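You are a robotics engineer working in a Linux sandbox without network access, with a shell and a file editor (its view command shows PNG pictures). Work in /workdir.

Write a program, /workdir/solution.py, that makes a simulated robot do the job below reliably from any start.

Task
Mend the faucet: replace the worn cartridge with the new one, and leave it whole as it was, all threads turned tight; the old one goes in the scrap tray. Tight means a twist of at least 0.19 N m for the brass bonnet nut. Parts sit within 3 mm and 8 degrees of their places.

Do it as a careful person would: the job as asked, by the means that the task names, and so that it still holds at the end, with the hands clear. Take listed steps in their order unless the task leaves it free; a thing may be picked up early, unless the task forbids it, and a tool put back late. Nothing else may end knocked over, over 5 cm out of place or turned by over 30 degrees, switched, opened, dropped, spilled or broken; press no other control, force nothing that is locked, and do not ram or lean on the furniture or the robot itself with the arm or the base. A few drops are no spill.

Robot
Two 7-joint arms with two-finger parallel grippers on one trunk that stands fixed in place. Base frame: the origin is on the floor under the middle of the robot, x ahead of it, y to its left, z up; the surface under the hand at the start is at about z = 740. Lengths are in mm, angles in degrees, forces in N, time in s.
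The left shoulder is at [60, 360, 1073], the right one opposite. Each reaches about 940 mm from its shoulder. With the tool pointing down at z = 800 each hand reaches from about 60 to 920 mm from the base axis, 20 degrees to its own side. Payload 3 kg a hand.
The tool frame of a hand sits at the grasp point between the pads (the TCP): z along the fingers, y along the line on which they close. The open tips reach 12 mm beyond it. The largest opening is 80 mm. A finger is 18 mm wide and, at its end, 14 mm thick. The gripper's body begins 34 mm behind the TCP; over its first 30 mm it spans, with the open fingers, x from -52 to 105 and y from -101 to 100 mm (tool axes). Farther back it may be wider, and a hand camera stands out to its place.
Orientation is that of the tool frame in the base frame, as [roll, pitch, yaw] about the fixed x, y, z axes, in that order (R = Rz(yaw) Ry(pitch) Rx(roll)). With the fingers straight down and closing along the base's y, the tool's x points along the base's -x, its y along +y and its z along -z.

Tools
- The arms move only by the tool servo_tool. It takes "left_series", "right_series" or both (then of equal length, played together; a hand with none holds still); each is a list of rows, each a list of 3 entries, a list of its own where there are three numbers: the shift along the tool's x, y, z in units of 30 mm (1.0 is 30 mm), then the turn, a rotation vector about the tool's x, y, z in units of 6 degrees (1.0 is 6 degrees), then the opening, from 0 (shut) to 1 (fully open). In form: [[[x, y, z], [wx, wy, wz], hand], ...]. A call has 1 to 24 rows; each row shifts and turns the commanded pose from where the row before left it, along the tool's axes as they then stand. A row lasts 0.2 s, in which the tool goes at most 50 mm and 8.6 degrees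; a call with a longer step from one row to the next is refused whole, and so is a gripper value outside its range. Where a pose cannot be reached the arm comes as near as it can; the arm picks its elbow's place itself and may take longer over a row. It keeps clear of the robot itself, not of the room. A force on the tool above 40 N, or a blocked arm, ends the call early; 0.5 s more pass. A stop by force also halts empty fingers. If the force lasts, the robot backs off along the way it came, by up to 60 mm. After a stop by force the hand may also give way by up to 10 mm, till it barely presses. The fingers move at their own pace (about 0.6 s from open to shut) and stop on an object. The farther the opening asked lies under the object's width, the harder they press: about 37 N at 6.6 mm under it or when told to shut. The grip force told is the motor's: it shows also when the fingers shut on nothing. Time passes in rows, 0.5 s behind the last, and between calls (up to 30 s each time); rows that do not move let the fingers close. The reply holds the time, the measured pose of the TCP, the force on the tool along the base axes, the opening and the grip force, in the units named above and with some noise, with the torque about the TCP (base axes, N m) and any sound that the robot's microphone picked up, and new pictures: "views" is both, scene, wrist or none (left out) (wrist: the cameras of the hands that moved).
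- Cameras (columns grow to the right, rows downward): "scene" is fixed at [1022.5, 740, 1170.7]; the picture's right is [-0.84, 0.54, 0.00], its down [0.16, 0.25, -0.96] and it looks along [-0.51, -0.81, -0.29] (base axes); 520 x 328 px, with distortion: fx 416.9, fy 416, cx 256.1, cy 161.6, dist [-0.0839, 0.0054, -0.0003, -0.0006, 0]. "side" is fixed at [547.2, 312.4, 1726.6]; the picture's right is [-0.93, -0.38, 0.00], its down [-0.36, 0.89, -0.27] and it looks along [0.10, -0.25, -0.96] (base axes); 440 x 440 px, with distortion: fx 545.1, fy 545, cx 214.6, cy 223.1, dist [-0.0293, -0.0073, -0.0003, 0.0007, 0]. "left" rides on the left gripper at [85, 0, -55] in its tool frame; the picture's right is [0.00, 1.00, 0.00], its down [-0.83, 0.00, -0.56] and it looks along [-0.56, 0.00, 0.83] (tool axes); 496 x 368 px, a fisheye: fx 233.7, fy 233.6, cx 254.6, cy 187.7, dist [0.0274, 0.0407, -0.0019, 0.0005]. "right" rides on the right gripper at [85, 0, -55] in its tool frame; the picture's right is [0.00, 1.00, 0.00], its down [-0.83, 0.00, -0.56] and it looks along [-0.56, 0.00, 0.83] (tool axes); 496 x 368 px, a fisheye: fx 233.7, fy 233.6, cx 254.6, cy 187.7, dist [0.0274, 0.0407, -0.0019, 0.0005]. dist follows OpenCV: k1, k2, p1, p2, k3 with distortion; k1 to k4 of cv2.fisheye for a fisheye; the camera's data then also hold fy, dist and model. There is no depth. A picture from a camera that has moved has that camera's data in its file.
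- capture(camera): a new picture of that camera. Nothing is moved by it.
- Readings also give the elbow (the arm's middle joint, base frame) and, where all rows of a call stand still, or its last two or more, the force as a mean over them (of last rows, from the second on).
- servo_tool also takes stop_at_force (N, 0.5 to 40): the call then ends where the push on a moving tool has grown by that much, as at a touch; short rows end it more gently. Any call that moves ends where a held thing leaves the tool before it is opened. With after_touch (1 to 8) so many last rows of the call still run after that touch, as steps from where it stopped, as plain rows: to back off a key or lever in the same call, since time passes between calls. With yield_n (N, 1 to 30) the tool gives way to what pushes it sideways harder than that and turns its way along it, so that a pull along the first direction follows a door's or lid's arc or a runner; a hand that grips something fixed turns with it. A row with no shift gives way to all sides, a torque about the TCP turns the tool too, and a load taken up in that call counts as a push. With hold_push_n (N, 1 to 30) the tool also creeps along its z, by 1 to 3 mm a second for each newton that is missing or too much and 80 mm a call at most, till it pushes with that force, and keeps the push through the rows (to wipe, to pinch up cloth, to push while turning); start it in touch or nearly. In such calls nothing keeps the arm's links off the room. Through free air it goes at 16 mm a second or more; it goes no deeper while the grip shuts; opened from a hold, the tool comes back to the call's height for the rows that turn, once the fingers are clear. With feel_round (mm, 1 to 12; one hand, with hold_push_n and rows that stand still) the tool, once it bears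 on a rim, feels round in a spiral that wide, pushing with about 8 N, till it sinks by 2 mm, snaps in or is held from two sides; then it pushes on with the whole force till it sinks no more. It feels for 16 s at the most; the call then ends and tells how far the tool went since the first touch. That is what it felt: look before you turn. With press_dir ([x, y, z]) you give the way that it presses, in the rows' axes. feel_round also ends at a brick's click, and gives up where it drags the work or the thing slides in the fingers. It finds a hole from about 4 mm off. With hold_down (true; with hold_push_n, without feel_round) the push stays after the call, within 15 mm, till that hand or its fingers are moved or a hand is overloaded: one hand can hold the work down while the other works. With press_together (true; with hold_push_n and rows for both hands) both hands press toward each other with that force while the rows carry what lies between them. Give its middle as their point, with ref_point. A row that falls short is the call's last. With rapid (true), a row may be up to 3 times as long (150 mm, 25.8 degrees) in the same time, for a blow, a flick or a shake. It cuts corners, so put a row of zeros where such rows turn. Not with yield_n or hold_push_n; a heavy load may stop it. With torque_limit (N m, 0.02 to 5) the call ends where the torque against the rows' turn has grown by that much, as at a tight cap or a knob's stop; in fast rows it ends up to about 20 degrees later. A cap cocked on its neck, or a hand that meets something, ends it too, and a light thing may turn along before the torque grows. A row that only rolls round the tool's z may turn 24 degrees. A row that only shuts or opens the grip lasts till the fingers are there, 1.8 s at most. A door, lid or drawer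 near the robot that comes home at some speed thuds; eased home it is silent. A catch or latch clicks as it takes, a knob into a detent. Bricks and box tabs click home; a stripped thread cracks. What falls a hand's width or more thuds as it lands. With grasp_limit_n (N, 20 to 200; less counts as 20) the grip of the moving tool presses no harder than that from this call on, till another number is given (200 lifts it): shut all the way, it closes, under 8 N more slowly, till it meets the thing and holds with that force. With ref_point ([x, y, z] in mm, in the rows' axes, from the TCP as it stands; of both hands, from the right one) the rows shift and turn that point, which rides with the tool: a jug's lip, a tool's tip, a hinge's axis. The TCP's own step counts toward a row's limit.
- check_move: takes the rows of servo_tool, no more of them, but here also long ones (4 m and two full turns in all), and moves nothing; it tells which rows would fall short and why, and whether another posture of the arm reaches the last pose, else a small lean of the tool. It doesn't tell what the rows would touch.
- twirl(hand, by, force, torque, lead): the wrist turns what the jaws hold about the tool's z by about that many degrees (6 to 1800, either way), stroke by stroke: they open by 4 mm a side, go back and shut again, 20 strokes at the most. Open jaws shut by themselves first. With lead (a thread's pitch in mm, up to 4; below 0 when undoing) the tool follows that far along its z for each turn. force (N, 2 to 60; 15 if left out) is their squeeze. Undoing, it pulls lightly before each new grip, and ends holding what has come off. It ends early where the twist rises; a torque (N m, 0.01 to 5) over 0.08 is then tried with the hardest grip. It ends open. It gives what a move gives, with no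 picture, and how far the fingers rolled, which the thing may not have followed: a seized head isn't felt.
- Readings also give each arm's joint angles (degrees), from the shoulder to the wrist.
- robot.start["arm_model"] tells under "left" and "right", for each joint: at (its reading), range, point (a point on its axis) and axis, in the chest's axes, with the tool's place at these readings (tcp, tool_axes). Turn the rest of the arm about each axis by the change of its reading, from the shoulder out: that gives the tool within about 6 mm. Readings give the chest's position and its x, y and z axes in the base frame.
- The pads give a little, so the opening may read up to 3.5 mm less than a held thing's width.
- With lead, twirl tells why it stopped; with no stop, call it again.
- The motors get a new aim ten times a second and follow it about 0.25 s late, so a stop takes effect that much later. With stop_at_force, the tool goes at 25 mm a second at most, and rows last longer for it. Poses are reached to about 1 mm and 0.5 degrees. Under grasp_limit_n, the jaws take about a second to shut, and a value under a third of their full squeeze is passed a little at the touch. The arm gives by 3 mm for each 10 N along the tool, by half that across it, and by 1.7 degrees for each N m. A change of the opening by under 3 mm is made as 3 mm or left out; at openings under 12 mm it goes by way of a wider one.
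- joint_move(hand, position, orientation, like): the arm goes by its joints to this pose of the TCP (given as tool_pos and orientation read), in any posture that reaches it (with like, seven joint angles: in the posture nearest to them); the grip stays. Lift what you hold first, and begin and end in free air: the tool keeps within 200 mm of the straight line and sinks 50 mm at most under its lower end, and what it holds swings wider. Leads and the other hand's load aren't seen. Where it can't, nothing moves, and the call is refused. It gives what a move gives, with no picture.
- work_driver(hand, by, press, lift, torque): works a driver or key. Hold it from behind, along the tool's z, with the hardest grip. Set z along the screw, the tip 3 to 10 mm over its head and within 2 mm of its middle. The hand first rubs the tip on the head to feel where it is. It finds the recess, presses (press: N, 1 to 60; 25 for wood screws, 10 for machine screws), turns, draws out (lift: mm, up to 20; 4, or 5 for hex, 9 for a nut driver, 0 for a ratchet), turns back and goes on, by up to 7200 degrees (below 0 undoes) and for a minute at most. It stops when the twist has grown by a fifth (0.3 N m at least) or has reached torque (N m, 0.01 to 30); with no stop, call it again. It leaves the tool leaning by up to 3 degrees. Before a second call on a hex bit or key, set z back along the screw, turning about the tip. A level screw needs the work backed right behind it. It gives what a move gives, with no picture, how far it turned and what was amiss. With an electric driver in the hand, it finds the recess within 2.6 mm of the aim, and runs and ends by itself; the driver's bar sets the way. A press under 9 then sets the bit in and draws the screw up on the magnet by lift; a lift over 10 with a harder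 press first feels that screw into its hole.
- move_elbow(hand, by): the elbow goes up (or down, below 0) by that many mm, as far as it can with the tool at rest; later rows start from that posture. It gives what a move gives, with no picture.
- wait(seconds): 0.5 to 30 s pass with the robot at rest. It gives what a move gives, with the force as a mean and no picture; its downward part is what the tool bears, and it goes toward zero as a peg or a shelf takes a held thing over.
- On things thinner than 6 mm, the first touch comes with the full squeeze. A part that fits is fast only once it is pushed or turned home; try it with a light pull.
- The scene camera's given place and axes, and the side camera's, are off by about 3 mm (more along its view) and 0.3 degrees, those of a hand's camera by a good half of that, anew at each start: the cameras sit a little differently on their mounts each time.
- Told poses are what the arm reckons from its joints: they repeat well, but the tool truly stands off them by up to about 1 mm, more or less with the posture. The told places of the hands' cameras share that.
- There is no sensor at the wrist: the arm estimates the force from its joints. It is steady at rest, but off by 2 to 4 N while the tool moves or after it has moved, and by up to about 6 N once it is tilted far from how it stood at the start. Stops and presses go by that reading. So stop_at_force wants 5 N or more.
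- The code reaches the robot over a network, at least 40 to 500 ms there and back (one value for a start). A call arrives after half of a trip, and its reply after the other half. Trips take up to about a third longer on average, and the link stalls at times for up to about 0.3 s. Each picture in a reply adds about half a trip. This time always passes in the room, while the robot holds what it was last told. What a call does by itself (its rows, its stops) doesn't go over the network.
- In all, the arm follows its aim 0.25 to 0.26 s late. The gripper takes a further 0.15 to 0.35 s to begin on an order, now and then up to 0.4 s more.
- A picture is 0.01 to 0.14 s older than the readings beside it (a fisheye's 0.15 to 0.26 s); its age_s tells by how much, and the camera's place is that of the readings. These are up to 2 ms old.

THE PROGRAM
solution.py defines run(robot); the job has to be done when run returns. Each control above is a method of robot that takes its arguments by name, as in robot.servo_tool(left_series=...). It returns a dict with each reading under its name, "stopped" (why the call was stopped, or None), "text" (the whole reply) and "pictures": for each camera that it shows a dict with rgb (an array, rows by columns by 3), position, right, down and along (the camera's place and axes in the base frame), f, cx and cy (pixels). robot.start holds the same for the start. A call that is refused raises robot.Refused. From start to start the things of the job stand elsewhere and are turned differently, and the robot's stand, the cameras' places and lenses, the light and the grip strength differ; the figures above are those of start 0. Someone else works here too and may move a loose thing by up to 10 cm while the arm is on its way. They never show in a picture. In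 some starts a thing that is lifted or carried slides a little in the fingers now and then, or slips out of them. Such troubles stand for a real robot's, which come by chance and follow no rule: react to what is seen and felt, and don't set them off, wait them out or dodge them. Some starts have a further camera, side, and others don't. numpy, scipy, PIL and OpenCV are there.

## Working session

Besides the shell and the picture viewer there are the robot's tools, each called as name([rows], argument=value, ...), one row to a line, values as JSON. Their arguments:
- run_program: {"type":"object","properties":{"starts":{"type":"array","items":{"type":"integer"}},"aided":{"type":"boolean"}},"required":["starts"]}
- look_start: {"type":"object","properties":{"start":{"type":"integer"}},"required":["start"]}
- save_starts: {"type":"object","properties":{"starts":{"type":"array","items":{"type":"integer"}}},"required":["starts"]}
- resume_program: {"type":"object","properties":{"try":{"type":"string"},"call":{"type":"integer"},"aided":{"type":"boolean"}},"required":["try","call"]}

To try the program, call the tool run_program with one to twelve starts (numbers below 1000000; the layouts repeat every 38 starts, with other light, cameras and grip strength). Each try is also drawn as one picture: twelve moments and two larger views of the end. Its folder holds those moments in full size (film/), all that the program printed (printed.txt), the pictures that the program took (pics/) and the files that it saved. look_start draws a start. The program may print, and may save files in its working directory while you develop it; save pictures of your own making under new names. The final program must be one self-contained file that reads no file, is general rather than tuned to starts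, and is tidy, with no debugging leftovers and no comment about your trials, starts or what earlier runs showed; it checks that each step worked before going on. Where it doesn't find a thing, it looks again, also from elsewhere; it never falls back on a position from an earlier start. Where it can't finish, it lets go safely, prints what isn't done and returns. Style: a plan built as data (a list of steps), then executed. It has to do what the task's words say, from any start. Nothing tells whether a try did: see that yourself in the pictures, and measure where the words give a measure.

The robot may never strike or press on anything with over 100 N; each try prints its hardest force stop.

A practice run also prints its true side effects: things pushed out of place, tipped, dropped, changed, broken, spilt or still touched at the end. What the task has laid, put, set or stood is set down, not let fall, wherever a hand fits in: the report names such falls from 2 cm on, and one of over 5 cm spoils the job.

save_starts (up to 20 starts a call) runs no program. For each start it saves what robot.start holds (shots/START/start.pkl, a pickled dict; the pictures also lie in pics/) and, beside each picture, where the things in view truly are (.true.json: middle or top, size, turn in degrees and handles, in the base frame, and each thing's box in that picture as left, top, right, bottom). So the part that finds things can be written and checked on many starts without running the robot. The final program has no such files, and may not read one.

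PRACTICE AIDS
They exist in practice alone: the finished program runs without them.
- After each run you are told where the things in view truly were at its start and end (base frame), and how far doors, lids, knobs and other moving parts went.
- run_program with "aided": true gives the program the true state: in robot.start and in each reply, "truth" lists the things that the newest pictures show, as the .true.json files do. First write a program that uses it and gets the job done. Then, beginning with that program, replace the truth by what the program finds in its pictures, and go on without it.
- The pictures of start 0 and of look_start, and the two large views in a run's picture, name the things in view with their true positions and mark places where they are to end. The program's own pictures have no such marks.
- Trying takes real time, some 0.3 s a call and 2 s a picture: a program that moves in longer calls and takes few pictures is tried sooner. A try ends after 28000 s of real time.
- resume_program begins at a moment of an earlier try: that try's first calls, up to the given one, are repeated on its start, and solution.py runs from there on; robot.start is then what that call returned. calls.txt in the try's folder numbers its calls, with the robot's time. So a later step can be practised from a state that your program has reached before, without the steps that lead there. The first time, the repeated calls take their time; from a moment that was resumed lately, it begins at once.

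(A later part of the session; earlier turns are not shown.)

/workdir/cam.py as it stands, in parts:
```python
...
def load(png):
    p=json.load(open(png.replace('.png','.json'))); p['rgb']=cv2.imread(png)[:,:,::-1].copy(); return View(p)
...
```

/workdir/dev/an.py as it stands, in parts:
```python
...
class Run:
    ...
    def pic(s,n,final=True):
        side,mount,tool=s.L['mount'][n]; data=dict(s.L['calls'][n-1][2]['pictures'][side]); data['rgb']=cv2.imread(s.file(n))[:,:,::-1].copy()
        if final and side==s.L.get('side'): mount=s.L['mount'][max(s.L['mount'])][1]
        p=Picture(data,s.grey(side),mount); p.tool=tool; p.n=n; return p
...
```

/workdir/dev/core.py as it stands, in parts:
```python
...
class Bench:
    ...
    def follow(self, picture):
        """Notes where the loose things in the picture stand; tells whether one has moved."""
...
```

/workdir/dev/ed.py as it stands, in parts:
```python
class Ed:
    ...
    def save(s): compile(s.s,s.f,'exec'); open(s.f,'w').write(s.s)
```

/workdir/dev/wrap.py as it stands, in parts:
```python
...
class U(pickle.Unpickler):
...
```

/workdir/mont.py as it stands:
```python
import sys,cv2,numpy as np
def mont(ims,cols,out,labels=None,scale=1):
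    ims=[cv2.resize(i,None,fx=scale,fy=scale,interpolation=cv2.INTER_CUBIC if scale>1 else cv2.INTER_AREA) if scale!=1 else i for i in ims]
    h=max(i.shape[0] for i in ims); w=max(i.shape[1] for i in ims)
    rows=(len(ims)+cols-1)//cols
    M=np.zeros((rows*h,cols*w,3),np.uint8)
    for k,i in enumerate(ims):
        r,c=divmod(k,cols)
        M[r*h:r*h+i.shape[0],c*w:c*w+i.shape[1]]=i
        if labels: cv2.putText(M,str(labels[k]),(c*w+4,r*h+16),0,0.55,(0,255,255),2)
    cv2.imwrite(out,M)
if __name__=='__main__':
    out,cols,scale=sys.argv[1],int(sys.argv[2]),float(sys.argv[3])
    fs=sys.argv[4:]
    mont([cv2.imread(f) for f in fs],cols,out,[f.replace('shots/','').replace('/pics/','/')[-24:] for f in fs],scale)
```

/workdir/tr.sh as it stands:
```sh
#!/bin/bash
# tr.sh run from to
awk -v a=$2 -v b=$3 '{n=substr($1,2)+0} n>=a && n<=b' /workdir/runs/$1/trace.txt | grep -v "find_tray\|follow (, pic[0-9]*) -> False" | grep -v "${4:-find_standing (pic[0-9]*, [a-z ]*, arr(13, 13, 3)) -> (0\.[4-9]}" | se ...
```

```bash
cd /workdir; ./tr.sh 065_start11 44 62; echo; ./tr.sh 065_start19 180 200
```

```text
[44] find_standing (pic44, lever) -> (0.58, [602.42  76.01 740.  ])
[44] STEP take off the dome
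[44] > take (, dome)
[45]    mv4 t80.6 [590.7, 69.2, 935.0] [180.0, -4.4, 29.7] F[0.5, -1.8, -1.0] Tz-0.03 g60.9   
[46]    mv8 t82.8 [495.5, -79.4, 935.5] [-180.0, -0.1, 90.0] F[-2.3, 0.1, 1.8] Tz-0.09 g77.9   
[47]    move_elbow [214.0, 244.9, 1337.0] [29.7, 21.9, 16.6, 110.9, -8.1, 48.4, -39.8]
[48]    mv1 t84.9 [495.4, -79.5, 935.4] [180.0, 0.0, 89.7] F[-3.0, -0.7, 1.7] Tz-0.14 g77.9   
[49]    mv3 t86.1 [494.3, -80.5, 853.8] [180.0, 0.0, 89.7] F[-2.7, -1.1, 1.4] Tz-0.02 g77.9   
[50]    mv1 t87.0 [495.1, -79.7, 847.7] [-179.9, 0.0, 90.2] F[-1.9, -0.6, 1.3] Tz-0.03 g77.9   
[50] > grip (, dome)
[51]    mv1 t88.9 [495.1, -79.7, 847.7] [-180.0, 0.0, 90.1] F[-1.8, -0.9, 1.5] Tz-0.03 g54.7   
[52]    mv10 t91.5 [494.6, -80.1, 862.2] [-180.0, 0.0, 90.1] F[-1.5, -0.4, 0.3] Tz-0.11 g54.7   ['heard: pop']
[53]    mv3 t92.7 [494.6, -79.8, 935.5] [-179.9, 0.0, 90.1] F[-2.3, -1.6, -0.7] Tz0.03 g54.7   
[53] > set_down (, )
[53] best_pose (, dome, 28) -> ([374.87  -7.77 778.  ], -0.11, 0.00)
[54]    mv13 t96.8 [375.1, -7.7, 934.5] [-180.0, -0.3, 179.6] F[-2.1, 0.3, -0.3] Tz-0.08 g54.7   
[55] find_standing (pic55, new cartridge) -> (0.00, None)
[55] find_standing (pic55, new cartridge) -> (0.24, [452.51  30.94 740.  ])
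[55] find_standing (pic55, lever) -> (0.13, [596.39  71.82 740.  ])
[55] find_standing (pic55, lever) -> (0.27, [533.89 -10.53 740.  ]) 0.5s
[55] find_held (pic55, Hold(dome,[ -0.  -0. -38.],p0.0,y90.0), [375.1  -7.7 934.5]) -> (0.54, [  0.03   0.24 -37.37], -0.61) 1.0s
[55] Hold(dome,[  0.03   0.24 -37.37],p-0.6,y90.0)
[56]    mv2 t99.8 [375.8, -7.7, 872.8] [-179.8, 0.1, 179.9] F[-1.8, -2.8, -0.1] Tz-0.1 g54.7   
[57]    mv23 t105.0 [375.2, -7.6, 792.1] [-179.8, 0.1, 179.9] F[-1.4, -1.2, 0.4] Tz0.0 g54.1 {'saf': 7} STOP row 23 : force 
[58]    mv3 t106.1 [375.2, -7.5, 792.1] [-179.8, 0.1, 179.9] F[-1.2, -1.6, 1.0] Tz-0.02 g54.1 {'saf': 7} STOP row 2 : force 
[58] PRINT While trying to take off the dome: something is in the way of the hand.
[58] STEP take off the dome
[58] > take (, dome)
[59]    mv5 t107.8 [374.6, -8.0, 935.1] [179.9, 0.0, 180.0] F[-1.5, -0.7, -0.2] Tz0.02 g54.1   
[59] > set_down (, )
[59] best_pose (, dome, 28) -> ([374.85  -8.01 777.37], -0.11, -0.61)
[60]    mv2 t109.5 [376.3, -8.1, 935.8] [-179.8, -0.4, 180.0] F[-2.0, 0.0, -0.5] Tz-0.03 g54.1   
[61] find_standing (pic61, new cartridge) -> (0.00, None)
[61] find_standing (pic61, new cartridge) -> (0.00, None)
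[61] find_standing (pic61, lever) -> (0.28, [606.98  63.79 740.  ])
[61] find_standing (pic61, lever) -> (0.28, [607.08  64.05 740.  ]) 0.6s
[61] find_held (pic61, Hold(dome,[  0.03   0.24 -37.37],p-0.6,y90.0), [376.3  -8.1 935.8]) -> (0.15, [ -5.95   0.07 -37.37], -14.94) 1.0s
[61] PRINT While trying to take off the dome: the dome sits askew in the jaws.
[61] STEP take off the dome
[61] > take (, dome)
[61] > set_down (, )
[61] best_pose (, dome, 28) -> ([374.85  -8.01 777.37], -0.11, -0.61)
[62]    mv2 t113.3 [376.3, -7.8, 934.9] [179.7, -0.6, 180.0] F[-1.1, -0.5, -0.4] Tz-0.01 g54.1   

[180] find_standing (pic180, new cartridge) -> (0.59, [619.24   9.91 802.  ])
[180] STEP put the ring back
[180] > lower_onto_faucet (, ring)
[180] PRINT UNDER none ring
[180] > take (, ring)
[181]    mv1 t365.8 [618.0, 9.9, 934.7] [-179.5, 1.0, -135.1] F[-0.5, -0.2, -1.6] Tz-0.04 g25.0   
[181] best_pose (, ring, 15, 2) -> ([798.97 213.32 754.5 ], -75.28, 0.00)
[181] best_pose (, ring, 15, 2) -> ([798.97 213.32 754.5 ], -75.28, 0.00)
[182]    mv18 t370.5 [799.5, 213.7, 934.2] [180.0, 0.2, 104.6] F[-1.0, 0.5, -0.5] Tz-0.03 g56.0   
[184]    mv3 t373.0 [799.6, 212.8, 847.3] [180.0, 0.2, 104.7] F[-1.6, 0.2, -0.8] Tz0.07 g56.0   
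[185]    mv18 t377.5 [799.3, 213.6, 774.7] [180.0, 0.2, 104.7] F[0.4, -0.1, 0.6] Tz0.0 g56.0 {'saf': 7}  
[186] find_standing (pic186, worn cartridge) -> (0.00, None)
[186] find_standing (pic186, worn cartridge) -> (0.22, [709.98  71.82 740.  ])
[187]    mv1 t379.8 [799.1, 212.7, 774.6] [180.0, 0.2, 104.7] F[-0.3, 0.0, 0.3] Tz-0.03 g56.0   
[188]    mv6 t381.7 [799.3, 212.8, 767.9] [179.9, 0.2, 104.7] F[0.0, 0.9, 0.6] Tz0.08 g56.0 {'saf': 7} STOP row 5 : force 
[189]    mv4 t383.2 [799.4, 212.8, 767.8] [179.6, 0.2, 104.8] F[-0.2, 0.0, 0.3] Tz0.0 g56.0 {'saf': 7} STOP row 3 : force 
[189] PRINT While trying to put the ring back: something is in the way of the hand.
[189] STEP put the ring back
[189] > lower_onto_faucet (, ring)
[189] > take (, ring)
[190]    mv5 t385.1 [799.3, 212.4, 934.0] [-179.8, 0.0, 104.8] F[-0.5, -0.4, -1.4] Tz0.03 g56.0   
[190] best_pose (, ring, 15, 2) -> ([798.92 212.66 754.5 ], -0.28, 0.00)
[190] best_pose (, ring, 15, 2) -> ([798.92 212.66 754.5 ], -0.28, 0.00)
[191]    mv11 t388.3 [799.4, 212.5, 934.9] [-179.9, -0.1, 179.7] F[-0.4, 0.7, -1.6] Tz-0.04 g56.0   
[193]    mv3 t390.7 [799.3, 212.5, 847.4] [-179.9, -0.1, 179.6] F[-0.8, 0.3, 0.0] Tz0.07 g56.0   
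[194]    mv18 t395.2 [798.3, 213.1, 775.1] [-179.9, -0.1, 179.6] F[-1.0, 0.1, -0.1] Tz0.04 g56.0 {'saf': 7}  
[196]    mv1 t397.2 [798.4, 214.3, 775.0] [-179.9, -0.1, 179.6] F[-0.9, -0.5, -0.4] Tz0.03 g56.0   
[197]    mv6 t399.2 [800.0, 214.0, 767.4] [179.6, 0.3, 180.0] F[-0.6, 0.3, -0.2] Tz0.07 g56.0 {'saf': 7} STOP row 5 : force 
[198]    mv4 t400.7 [799.8, 213.6, 767.4] [179.6, 0.4, -179.9] F[-0.3, 0.3, -1.0] Tz0.0 g56.0 {'saf': 7} STOP row 3 : force 
[198] PRINT While trying to put the ring back: something is in the way of the hand.
[198] STEP put the ring back
[198] > lower_onto_faucet (, ring)
[198] > take (, ring)
[199]    mv5 t402.6 [798.4, 212.7, 934.8] [179.6, 0.4, -179.9] F[-0.6, 0.1, -1.5] Tz0.06 g56.0   
[199] best_pose (, ring, 15, 2) -> ([799.   213.35 754.5 ], -120.28, 0.00)
[199] best_pose (, ring, 15, 2) -> ([799.   213.35 754.5 ], -120.28, 0.00)
[200]    mv17 t407.0 [798.7, 212.9, 934.4] [179.9, -0.2, 59.6] F[-1.5, 1.4, -0.9] Tz-0.03 g56.0   
```

View /workdir/runs/065_start11/film.png

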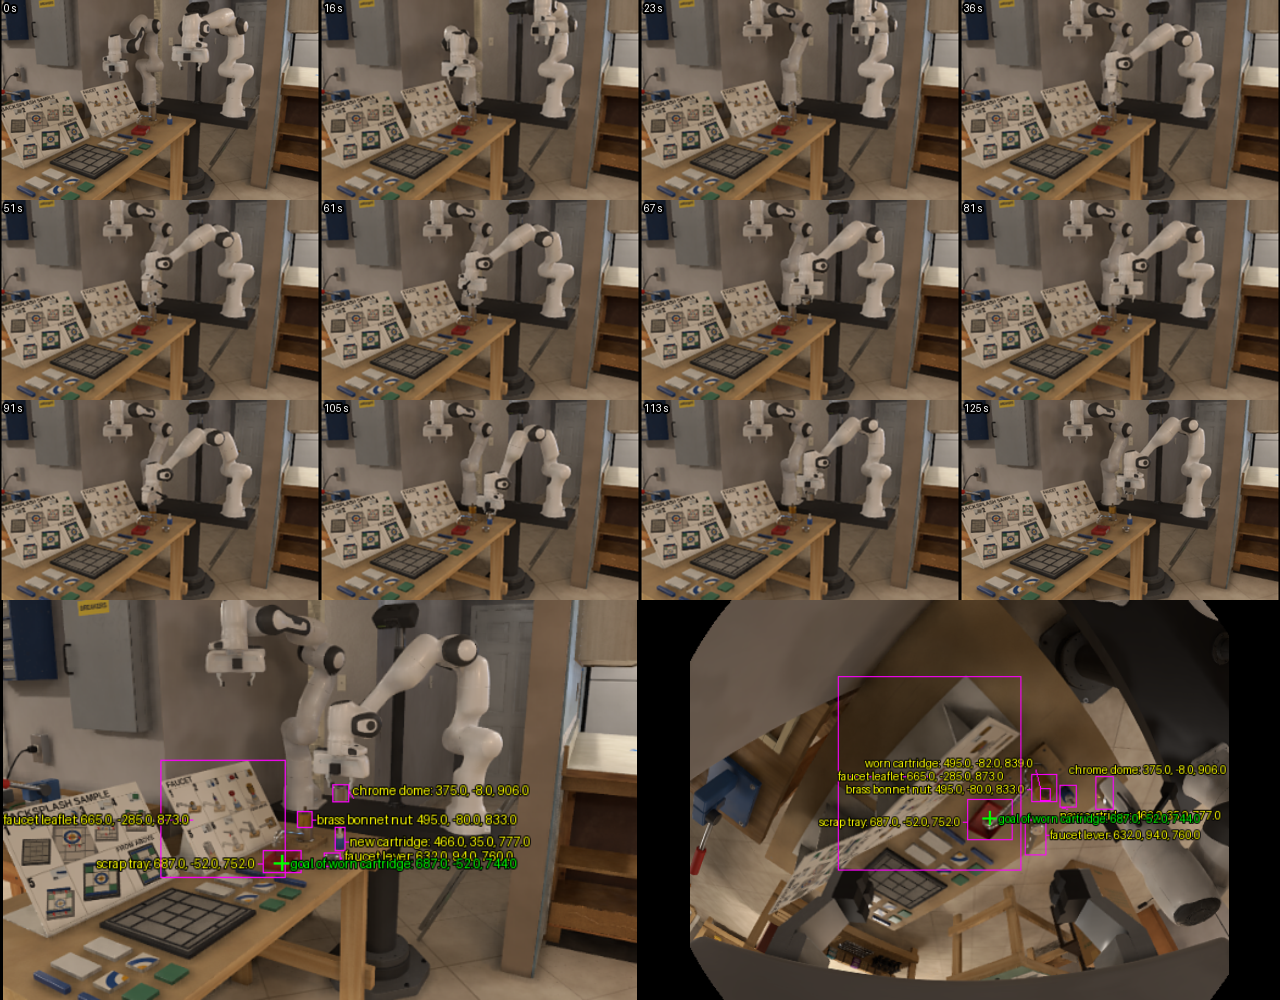

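```bash
cd /workdir; ./tr.sh 065_start16 186 212 find_standing | cut -c1-170; echo ...;  ./tr.sh 065_start16 241 278 find_standing | cut -c1-170
```

```text
[186]    mv6 t338.5 [779.7, -58.7, 935.3] [179.8, -24.0, 120.3] F[-0.8, -0.5, 0.3] Tz-0.08 g33.2   
[187]    mv3 t339.7 [757.7, -37.7, 935.3] [-179.8, -23.8, 128.0] F[0.6, -0.6, -1.8] Tz0.05 g33.2   
[188]    mv3 t341.1 [734.7, -8.3, 850.0] [179.6, -24.1, 128.7] F[-0.5, 0.0, 0.5] Tz0.01 g33.2   
[189]    mv24 t346.6 [709.7, 22.8, 761.4] [179.7, -24.1, 128.6] F[-0.3, -1.0, 0.8] Tz0.01 g33.2 {'saf': 7}  
[190]    mv7 t348.7 [691.3, 42.5, 762.4] [-179.9, -24.0, 128.4] F[0.1, -0.5, 0.1] Tz-0.01 g33.2 {'saf': 7}  
[191]    mv4 t350.2 [691.8, 42.6, 758.4] [-179.8, -24.0, 128.4] F[-0.8, -0.7, 2.0] Tz0.07 g33.2 {'saf': 7} STOP row 4 : force 
[191] > release (, [691.76  42.57 740.  ])
[192]    mv1 t351.3 [691.5, 42.2, 758.2] [-179.8, -24.0, 128.4] F[-0.5, 0.2, 1.0] Tz0.03 g48.2   
[193]    mv6 t353.2 [739.8, -20.0, 934.9] [-179.8, -24.0, 128.4] F[-1.7, -0.6, 0.2] Tz-0.06 g48.2   
[193] UNDER placed
[193] > take (, ring)
[193] best_pose (, ring, 15, 2) -> ([691.76  42.57 758.5 ], -51.67, -24.00)
[193] best_pose (, ring, 15, 2) -> ([691.76  42.57 758.5 ], -51.67, -24.00)
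[194]    mv2 t354.4 [740.1, -18.4, 934.1] [-179.8, -24.0, 128.4] F[-0.5, -1.0, 0.9] Tz0.07 g55.2   
[195] follow (, pic195) -> True 0.6s
[195] best_pose (, ring, 15, 2) -> ([691.84  42.2  757.17], -51.67, -16.00)
[195] best_pose (, ring, 15, 2) -> ([691.84  42.2  757.17], -51.67, -16.00)
[196]    mv3 t356.6 [723.8, 2.0, 935.2] [179.8, -16.3, 128.4] F[-0.1, -0.1, -0.3] Tz0.15 g55.2   
[197] follow (, pic197) -> True
[197] best_pose (, ring, 15, 2) -> ([691.74  42.35 758.5 ], -51.67, -24.00)
[197] best_pose (, ring, 15, 2) -> ([691.74  42.35 758.5 ], -51.67, -24.00)
[198]    mv3 t358.5 [740.4, -19.0, 934.9] [179.7, -23.8, 128.4] F[-1.2, 0.3, 0.0] Tz0.01 g55.2   
[200]    mv3 t360.7 [716.3, 11.9, 847.4] [179.9, -24.2, 128.3] F[-2.6, -1.0, 0.4] Tz-0.19 g55.2   
[201]    mv20 t365.4 [696.4, 36.0, 775.5] [180.0, -24.2, 128.3] F[-0.7, -0.9, 0.4] Tz-0.06 g55.2 {'saf': 7}  
[203]    mv1 t366.9 [696.4, 35.9, 775.7] [180.0, -24.2, 128.3] F[-0.8, -0.9, 0.4] Tz-0.06 g55.2   
[204]    mv5 t368.6 [692.2, 41.9, 759.2] [-179.6, -23.9, 128.1] F[0.0, -0.8, 0.7] Tz-0.02 g55.2 {'saf': 7}  
[204] > grip (, ring)
[205]    mv1 t370.8 [692.2, 41.6, 759.1] [-179.6, -23.9, 128.1] F[0.0, -0.8, 0.8] Tz-0.01 g33.0   
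[206]    mv1 t371.7 [692.3, 41.6, 761.8] [-179.5, -23.9, 128.1] F[0.6, -1.0, -0.4] Tz-0.08 g33.0   
[207]    mv1 t372.7 [692.5, 41.1, 761.3] [-180.0, -23.8, 128.3] F[0.4, -0.2, -1.1] Tz-0.02 g33.0 {'saf': 7}  
[208]    mv6 t374.6 [740.4, -20.6, 936.0] [-180.0, -23.8, 128.3] F[1.2, 1.5, -1.8] Tz0.11 g33.0   
[208] > set_down (, )
[208] best_pose (, ring, 28) -> ([763.48  11.99 754.5 ], 128.33, -24.00)
[209]    mv24 t376.8 [737.3, -11.6, 934.6] [179.9, -24.1, 143.1] F[-0.3, -0.4, -0.6] Tz0.01 g33.0   
[209] PRINT While trying to put the ring back: the arm was stopped (out of reach).
[209] STEP put the ring back
[209] > lower_onto_faucet (, ring)
[209] > take (, ring)
[209] > set_down (, )
[209] best_pose (, ring, 28) -> ([ 463.48 -156.01  754.5 ], -66.94, -24.00)
[210]    mv11 t381.0 [495.8, -232.1, 935.0] [179.9, -23.8, 113.2] F[0.5, -0.3, -0.6] Tz-0.04 g33.0   
[211] find_held (pic211, Hold(ring,[ -0.   -0.  -14.5],p-24.0,y165.0), [ 495.8 -232.1  935. ]) -> (0.62, [ -1.71  -0.05 -19.58], -27.18) 0.6s
[211] Hold(ring,[ -1.71  -0.05 -19.58],p-27.2,y165.0)
[212]    check_move None every row is in reach
[212] best_pose (, ring, 28) -> ([ 465.03 -155.29  759.58], 23.06, -27.18)
...
[241] STEP put the nut back
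[241] > lower_onto_faucet (, nut)
[241] best_pose (, nut, [[710.51  37.58 772.  ]], [-52.1], [-24.], [0.], 10, 2) -> ([710.51  37.58 772.  ], -52.10, -24.00)
[241] best_pose (, nut, [[692.89  55.32 772.  ]], [-52.1], [-24.], [0.], 10, 2) -> ([692.89  55.32 772.  ], -52.10, -24.00)
[241] best_pose (, nut, 10, 3) -> ([586.62 218.28 772.  ], 214.81, -24.00)
[241] PRINT UNDER nut 134 -21
[241] > take (, nut)
[242]    mv1 t438.4 [583.2, -23.0, 934.5] [-179.8, -2.4, 119.6] F[-0.2, 0.7, -0.4] Tz0.09 g49.0   
[243]    mv24 t443.9 [546.6, 106.5, 934.5] [179.9, -16.5, -61.6] F[-0.2, 0.3, 1.4] Tz0.2 g71.0   
[244]    mv14 t447.4 [526.5, 176.2, 935.0] [179.7, -24.0, 35.0] F[-0.9, 0.3, -0.4] Tz-0.04 g71.0   
[246]    mv3 t449.3 [559.0, 199.7, 847.1] [179.7, -24.0, 34.9] F[-1.7, -1.4, -1.6] Tz-0.01 g71.0   
[247]    mv11 t452.2 [573.3, 209.7, 807.2] [179.8, -24.0, 34.9] F[-2.3, -0.9, -1.4] Tz0.07 g71.0 {'saf': 7}  
[249]    mv1 t453.6 [569.8, 207.1, 807.4] [-179.9, -23.9, 34.8] F[-2.2, -0.6, -1.4] Tz0.03 g71.0   
[250]    mv10 t456.3 [582.9, 216.5, 771.4] [-179.8, -23.7, 34.7] F[-2.3, -1.0, -0.6] Tz0.0 g71.0 {'saf': 7}  
[250] > grip (, nut)
[251]    mv1 t458.1 [583.3, 216.1, 771.6] [-179.9, -23.8, 34.7] F[-2.0, -1.2, -1.0] Tz-0.02 g48.0   
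[252]    mv6 t460.1 [523.5, 174.2, 934.3] [-179.9, -24.1, 34.7] F[0.1, -2.2, -1.8] Tz0.14 g48.0   [(62.0, 923.0)]
[253]    mv24 t465.0 [647.0, 71.6, 934.6] [-180.0, -23.9, -106.8] F[1.9, 1.8, -1.7] Tz0.16 g48.0   [(-79.0, 924.0)]
[253] PRINT While trying to put the nut back: the arm was stopped (out of reach).
[253] STEP put the nut back
[253] > lower_onto_faucet (, nut)
[253] > take (, nut)
[253] > set_down (, )
[253] best_pose (, nut, 28) -> ([763.48  23.99 772.  ], 133.20, -24.00)
[254]    mv10 t468.4 [713.4, 77.2, 935.4] [179.7, -24.0, -46.8] F[-1.6, -1.1, -1.1] Tz0.28 g48.0   [(-19.0, 924.0)]
[255] find_held (pic255, Hold(nut,[ -0.  -0. -32.],p-24.0,y1110.0), [713.4  77.2 935.4]) -> (0.65, [ -0.11  -0.04 -31.7 ], -23.94) 0.8s
[255] Hold(nut,[ -0.11  -0.04 -31.7 ],p-23.9,y1110.0)
[256]    mv3 t471.6 [734.0, 54.4, 867.3] [179.8, -24.0, -46.8] F[0.3, 1.0, -1.5] Tz0.07 g48.0   [(-19.0, 856.0)]
[257]    mv24 t473.4 [741.1, 47.3, 843.9] [-179.8, -23.8, -47.0] F[0.4, 0.8, 0.8] Tz0.18 g26.0 {'saf': 7} STOP row 7 : the held thing left the tool; the commanded pose is
[257] PRINT While trying to put the nut back: the arm was stopped (row 7 : the held thing left the tool; the commanded pose is now the measured one).
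[258]    mv1 t475.0 [741.4, 47.1, 843.6] [-179.8, -23.7, -47.0] F[0.2, -0.7, -0.3] Tz0.33 g79.5   
[258] > stand_up (, nut)
[258] > locate (, nut)
[259]    mv3 t476.4 [713.2, 76.8, 934.3] [-179.8, -23.7, -47.0] F[0.7, -1.3, -0.4] Tz0.18 g79.5   
[260]    mv13 t479.9 [747.4, 51.0, 935.0] [180.0, 0.2, 30.9] F[1.2, 2.7, -3.1] Tz0.22 g79.5   
[262]    mv15 t484.2 [764.3, 8.6, 935.2] [179.9, -0.1, -62.5] F[0.4, 0.6, 0.3] Tz0.14 g79.5   
[264]    mv14 t488.0 [703.0, 24.0, 935.6] [-179.9, 0.1, -148.9] F[0.5, 0.4, -0.1] Tz0.07 g79.5   
[266]    mv14 t491.8 [717.7, 85.5, 934.7] [179.9, -0.3, 124.0] F[-0.2, -0.6, -1.3] Tz0.07 g79.5   
[267] find_lying ((pic261, pic263, pic265, pic267), nut) -> (0.40, Pose([729.21 155.17 760.9 ] tilt178 top>111 x[-1.    0.03  0.01])) 1.6s
[268]    mv5 t495.4 [666.6, 160.9, 934.9] [-179.9, 0.0, 130.5] F[-0.3, -0.6, 1.4] Tz0.15 g79.5   
[270]    mv14 t499.2 [693.4, 127.8, 935.4] [-179.9, 0.0, -142.4] F[1.3, 1.2, 0.3] Tz-0.01 g79.5   
[272]    mv14 t503.0 [719.4, 93.6, 935.2] [180.0, 0.0, -55.2] F[-1.4, 1.0, -0.9] Tz0.04 g79.5   
[274]    mv15 t507.3 [694.2, 128.3, 934.8] [180.0, 0.0, 37.8] F[1.3, -0.2, 0.6] Tz0.1 g79.5   
[275] find_lying ((pic269, pic271, pic273, pic275), nut) -> (0.42, Pose([728.47 155.13 759.6 ] tilt179 top>19 x[-1.    0.07 -0.02])) 1.5s
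[275] > tip (, nut, Pose([728.47 155.13 759.6 ] tilt179 top>19 x[-1.    0.07 -0.02]))
[275] best_pose (, nut, 10) -> ([727.68 154.61 768.98], 36.00, 16)
[275] lying_grasp (, nut, Pose([728.47 155.13 759.6 ] tilt179 top>19 x[-1.    0.07 -0.02])) -> (([727.68 154.61 768.98], 36.00, 16), Catch(nut,[ 1.68 -0.04  9.28],up[ 0.2
[276]    mv24 t511.8 [692.2, 126.9, 934.7] [179.8, 1.5, 19.4] F[1.0, -0.6, -0.5] Tz0.13 g65.5   
[276] PRINT While trying to put the nut back: the arm was stopped (out of reach).
[276] > stand_up (, nut)
[276] > locate (, nut)
[277]    mv5 t513.5 [693.9, 128.0, 935.4] [-179.8, -0.1, 37.7] F[0.4, 0.1, -1.7] Tz0.18 g65.5   
```

```bash
cd /workdir; python3 - <<'EOF'
import sys,os; sys.path.insert(0,'/workdir/dev'); os.chdir('/tmp')
import wrap as W
L=W.U(open('/workdir/runs/065_start16/log.pkl','rb')).load()
for n in (208,209,210,252,253,254,274,276,277,283,285,294):
    name,k,r=L['calls'][n-1]
    if name!='servo_tool': continue
    print(n,r['right_joint angles'],r['right_elbow'],r['stopped'],[l[:330] for l in r['text'].split('\n') if 'reach' in l], k['right_series'][0] if n in(209,276) else '')
print(L['start']['arm_model']['right']['range'])
EOF
```

```text
208 [21.2, 54.6, -0.3, 54.7, 23.4, 79.2, 66.5] [345.0, -250.0, 1188.9] None [] 
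209 [21.0, 70.5, 2.0, 25.5, 18.7, 96.5, 58.8] [363.0, -241.0, 1100.9] None ['right hand out of reach, approached as far as the arm can: row 3 (row 3: the arm is stretched; short by 5.0 mm and 8.0 degrees)'] [[0.118432, 0.066987, 0.070712], [0.508463, 0.016643, -1.144719], 0.0]
210 [7.3, -0.1, 2.5, 140.5, 31.0, 49.7, 54.2] [141.1, -345.9, 1389.2] None [] 
252 [12.7, 36.0, 39.9, 104.7, -53.6, 31.6, -129.3] [278.9, -256.0, 1292.0] None [] 
253 [36.5, 69.5, 14.4, 26.3, -25.8, 105.5, -31.6] [308.1, -151.2, 1109.0] None ['right hand out of reach, approached as far as the arm can: row 20 (row 20: the arm is stretched; short by 7.0 mm and 6.0 degrees)'] 
254 [31.1, 54.8, 14.4, 57.0, -37.8, 71.9, -80.8] [309.9, -184.9, 1189.9] None [] 
274 [27.3, 66.4, 28.5, 37.0, -26.3, 80.4, -173.6] [325.1, -179.0, 1132.9] None [] 
276 [31.2, 71.9, 25.2, 25.0, -23.6, 86.8, -157.8] [318.1, -161.8, 1100.2] None ['right hand out of reach, approached as far as the arm can: row 3 (row 3: the arm is stretched; short by 2.0 mm and 4.0 degrees)'] [[-0.004673, -0.001293, -0.003333], [0.006857, -0.10652, 1.227691], np.float64(0.8196508387341324)]
277 [29.2, 64.5, 21.6, 38.8, -19.6, 78.9, -175.0] [323.1, -178.0, 1140.0] None [] 
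283 [44.1, 64.0, -9.0, 37.8, 8.4, 78.6, 87.9] [299.1, -147.0, 1138.1] None [] 
285 [39.8, 68.1, -0.1, 29.7, 1.8, 83.9, 44.6] [309.0, -153.2, 1115.0] None ['right hand out of reach, approached as far as the arm can: row 7 (row 7: the arm is stretched; short by 2.0 mm and 7.0 degrees)'] 
294 [31.8, 69.7, 19.5, 28.2, -18.0, 85.3, -165.7] [319.9, -166.0, 1110.1] None ['right hand out of reach, approached as far as the arm can: row 2 (row 2: the arm is stretched; short by 2.0 mm and 4.0 degrees)'] 
[[-164.0, 164.0], [-99.0, 99.0], [-164.0, 164.0], [6.0, 174.0], [-164.0, 164.0], [-33.0, 179.0], [-209.0, 119.0]]
```

```bash
cd /workdir; grep "pic19[579]" runs/065_start16/trace.txt | cut -c1-190; grep -c "follow.*True" runs/05[49]_*/trace.txt runs/06[35]_*/trace.txt | sed 's/runs.//; s/.trace.txt//' | tr '\n' ' '; python3 - <<'EOF'
from PIL import Image
import glob
fs=sorted(glob.glob('/workdir/runs/065_start16/pics/*_right.png'))
import sys,os; sys.path.insert(0,'/workdir/dev'); os.chdir('/workdir')
import an
r=an.Run('065_start16'); q=an.Run('065_start11')
ims=[r.pic(195).rgb,r.pic(202).rgb,q.pic(61).rgb]
import numpy as np
Image.fromarray(np.hstack(ims)).save('/workdir/view/a.png')
EOF
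```

```text
[195] find_tray ((pic195), [418. -14. 740.], 130) -> (0.56, ([418. -14. 740.], 84))
[195] find_tray ((pic195), [418. -14. 740.], 3, (84)) -> (0.56, ([418. -14. 740.], 84))
[195] find_standing (pic195, lever, arr(13, 13, 3)) -> (0.17, [576.02 137.43 740.  ])
[195] find_standing (pic195, lever, arr(26496, 3)) -> (0.20, [609.94  34.48 757.  ])
[195] find_standing (pic195, worn cartridge, arr(13, 13, 3)) -> (0.36, [424.48 -10.78 744.  ])
[195] find_standing (pic195, ring, arr(13, 13, 3)) -> (0.89, [691.84  42.2  740.  ])
[195] follow (, pic195) -> True 0.6s
[197] find_tray ((pic197), [418. -14. 740.], 130) -> (0.49, ([420. -14. 740.], 84))
[197] find_tray ((pic197), [418. -14. 740.], 3, (84)) -> (0.49, ([420. -14. 740.], 84))
[197] find_standing (pic197, worn cartridge, arr(13, 13, 3)) -> (0.38, [417.86 -12.32 744.  ])
[197] find_standing (pic197, ring, arr(13, 13, 3)) -> (0.87, [691.74  42.35 740.  ])
[197] follow (, pic197) -> True
[199] find_tray ((pic199), [418. -14. 740.], 130) -> (0.56, ([418. -14. 740.], 84))
[199] find_tray ((pic199), [418. -14. 740.], 3, (84)) -> (0.56, ([418. -14. 740.], 84))
[199] find_standing (pic199, lever, arr(13, 13, 3)) -> (0.16, [572.23 144.29 740.  ])
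[199] find_standing (pic199, lever, arr(26491, 3)) -> (0.22, [604.72  28.33 757.  ])
[199] find_standing (pic199, worn cartridge, arr(13, 13, 3)) -> (0.42, [417.55 -12.01 744.  ])
[199] find_standing (pic199, ring, arr(13, 13, 3)) -> (0.88, [691.99  41.87 740.  ])
[199] follow (, pic199) -> False 0.6s
054_start76:0 054_start77:0 054_start79:0 054_start80:0 054_start81:0 054_start82:1 054_start83:0 054_start84:0 054_start85:0 054_start86:0 054_start87:0 054_start88:0 059_start102:2 059_start77:0 059_start89:0 059_start90:1 059_start91:0 059_start92:0 059_start93:0 059_start94:0 059_start95:3 059_start97:0 059_start98:0 059_start99:0 063_start134:0 063_start138:0 065_start1:0 065_start11:0 065_start12:0 065_start138:0 065_start16:2 065_start19:0 065_start5:0 065_start7:0 
```

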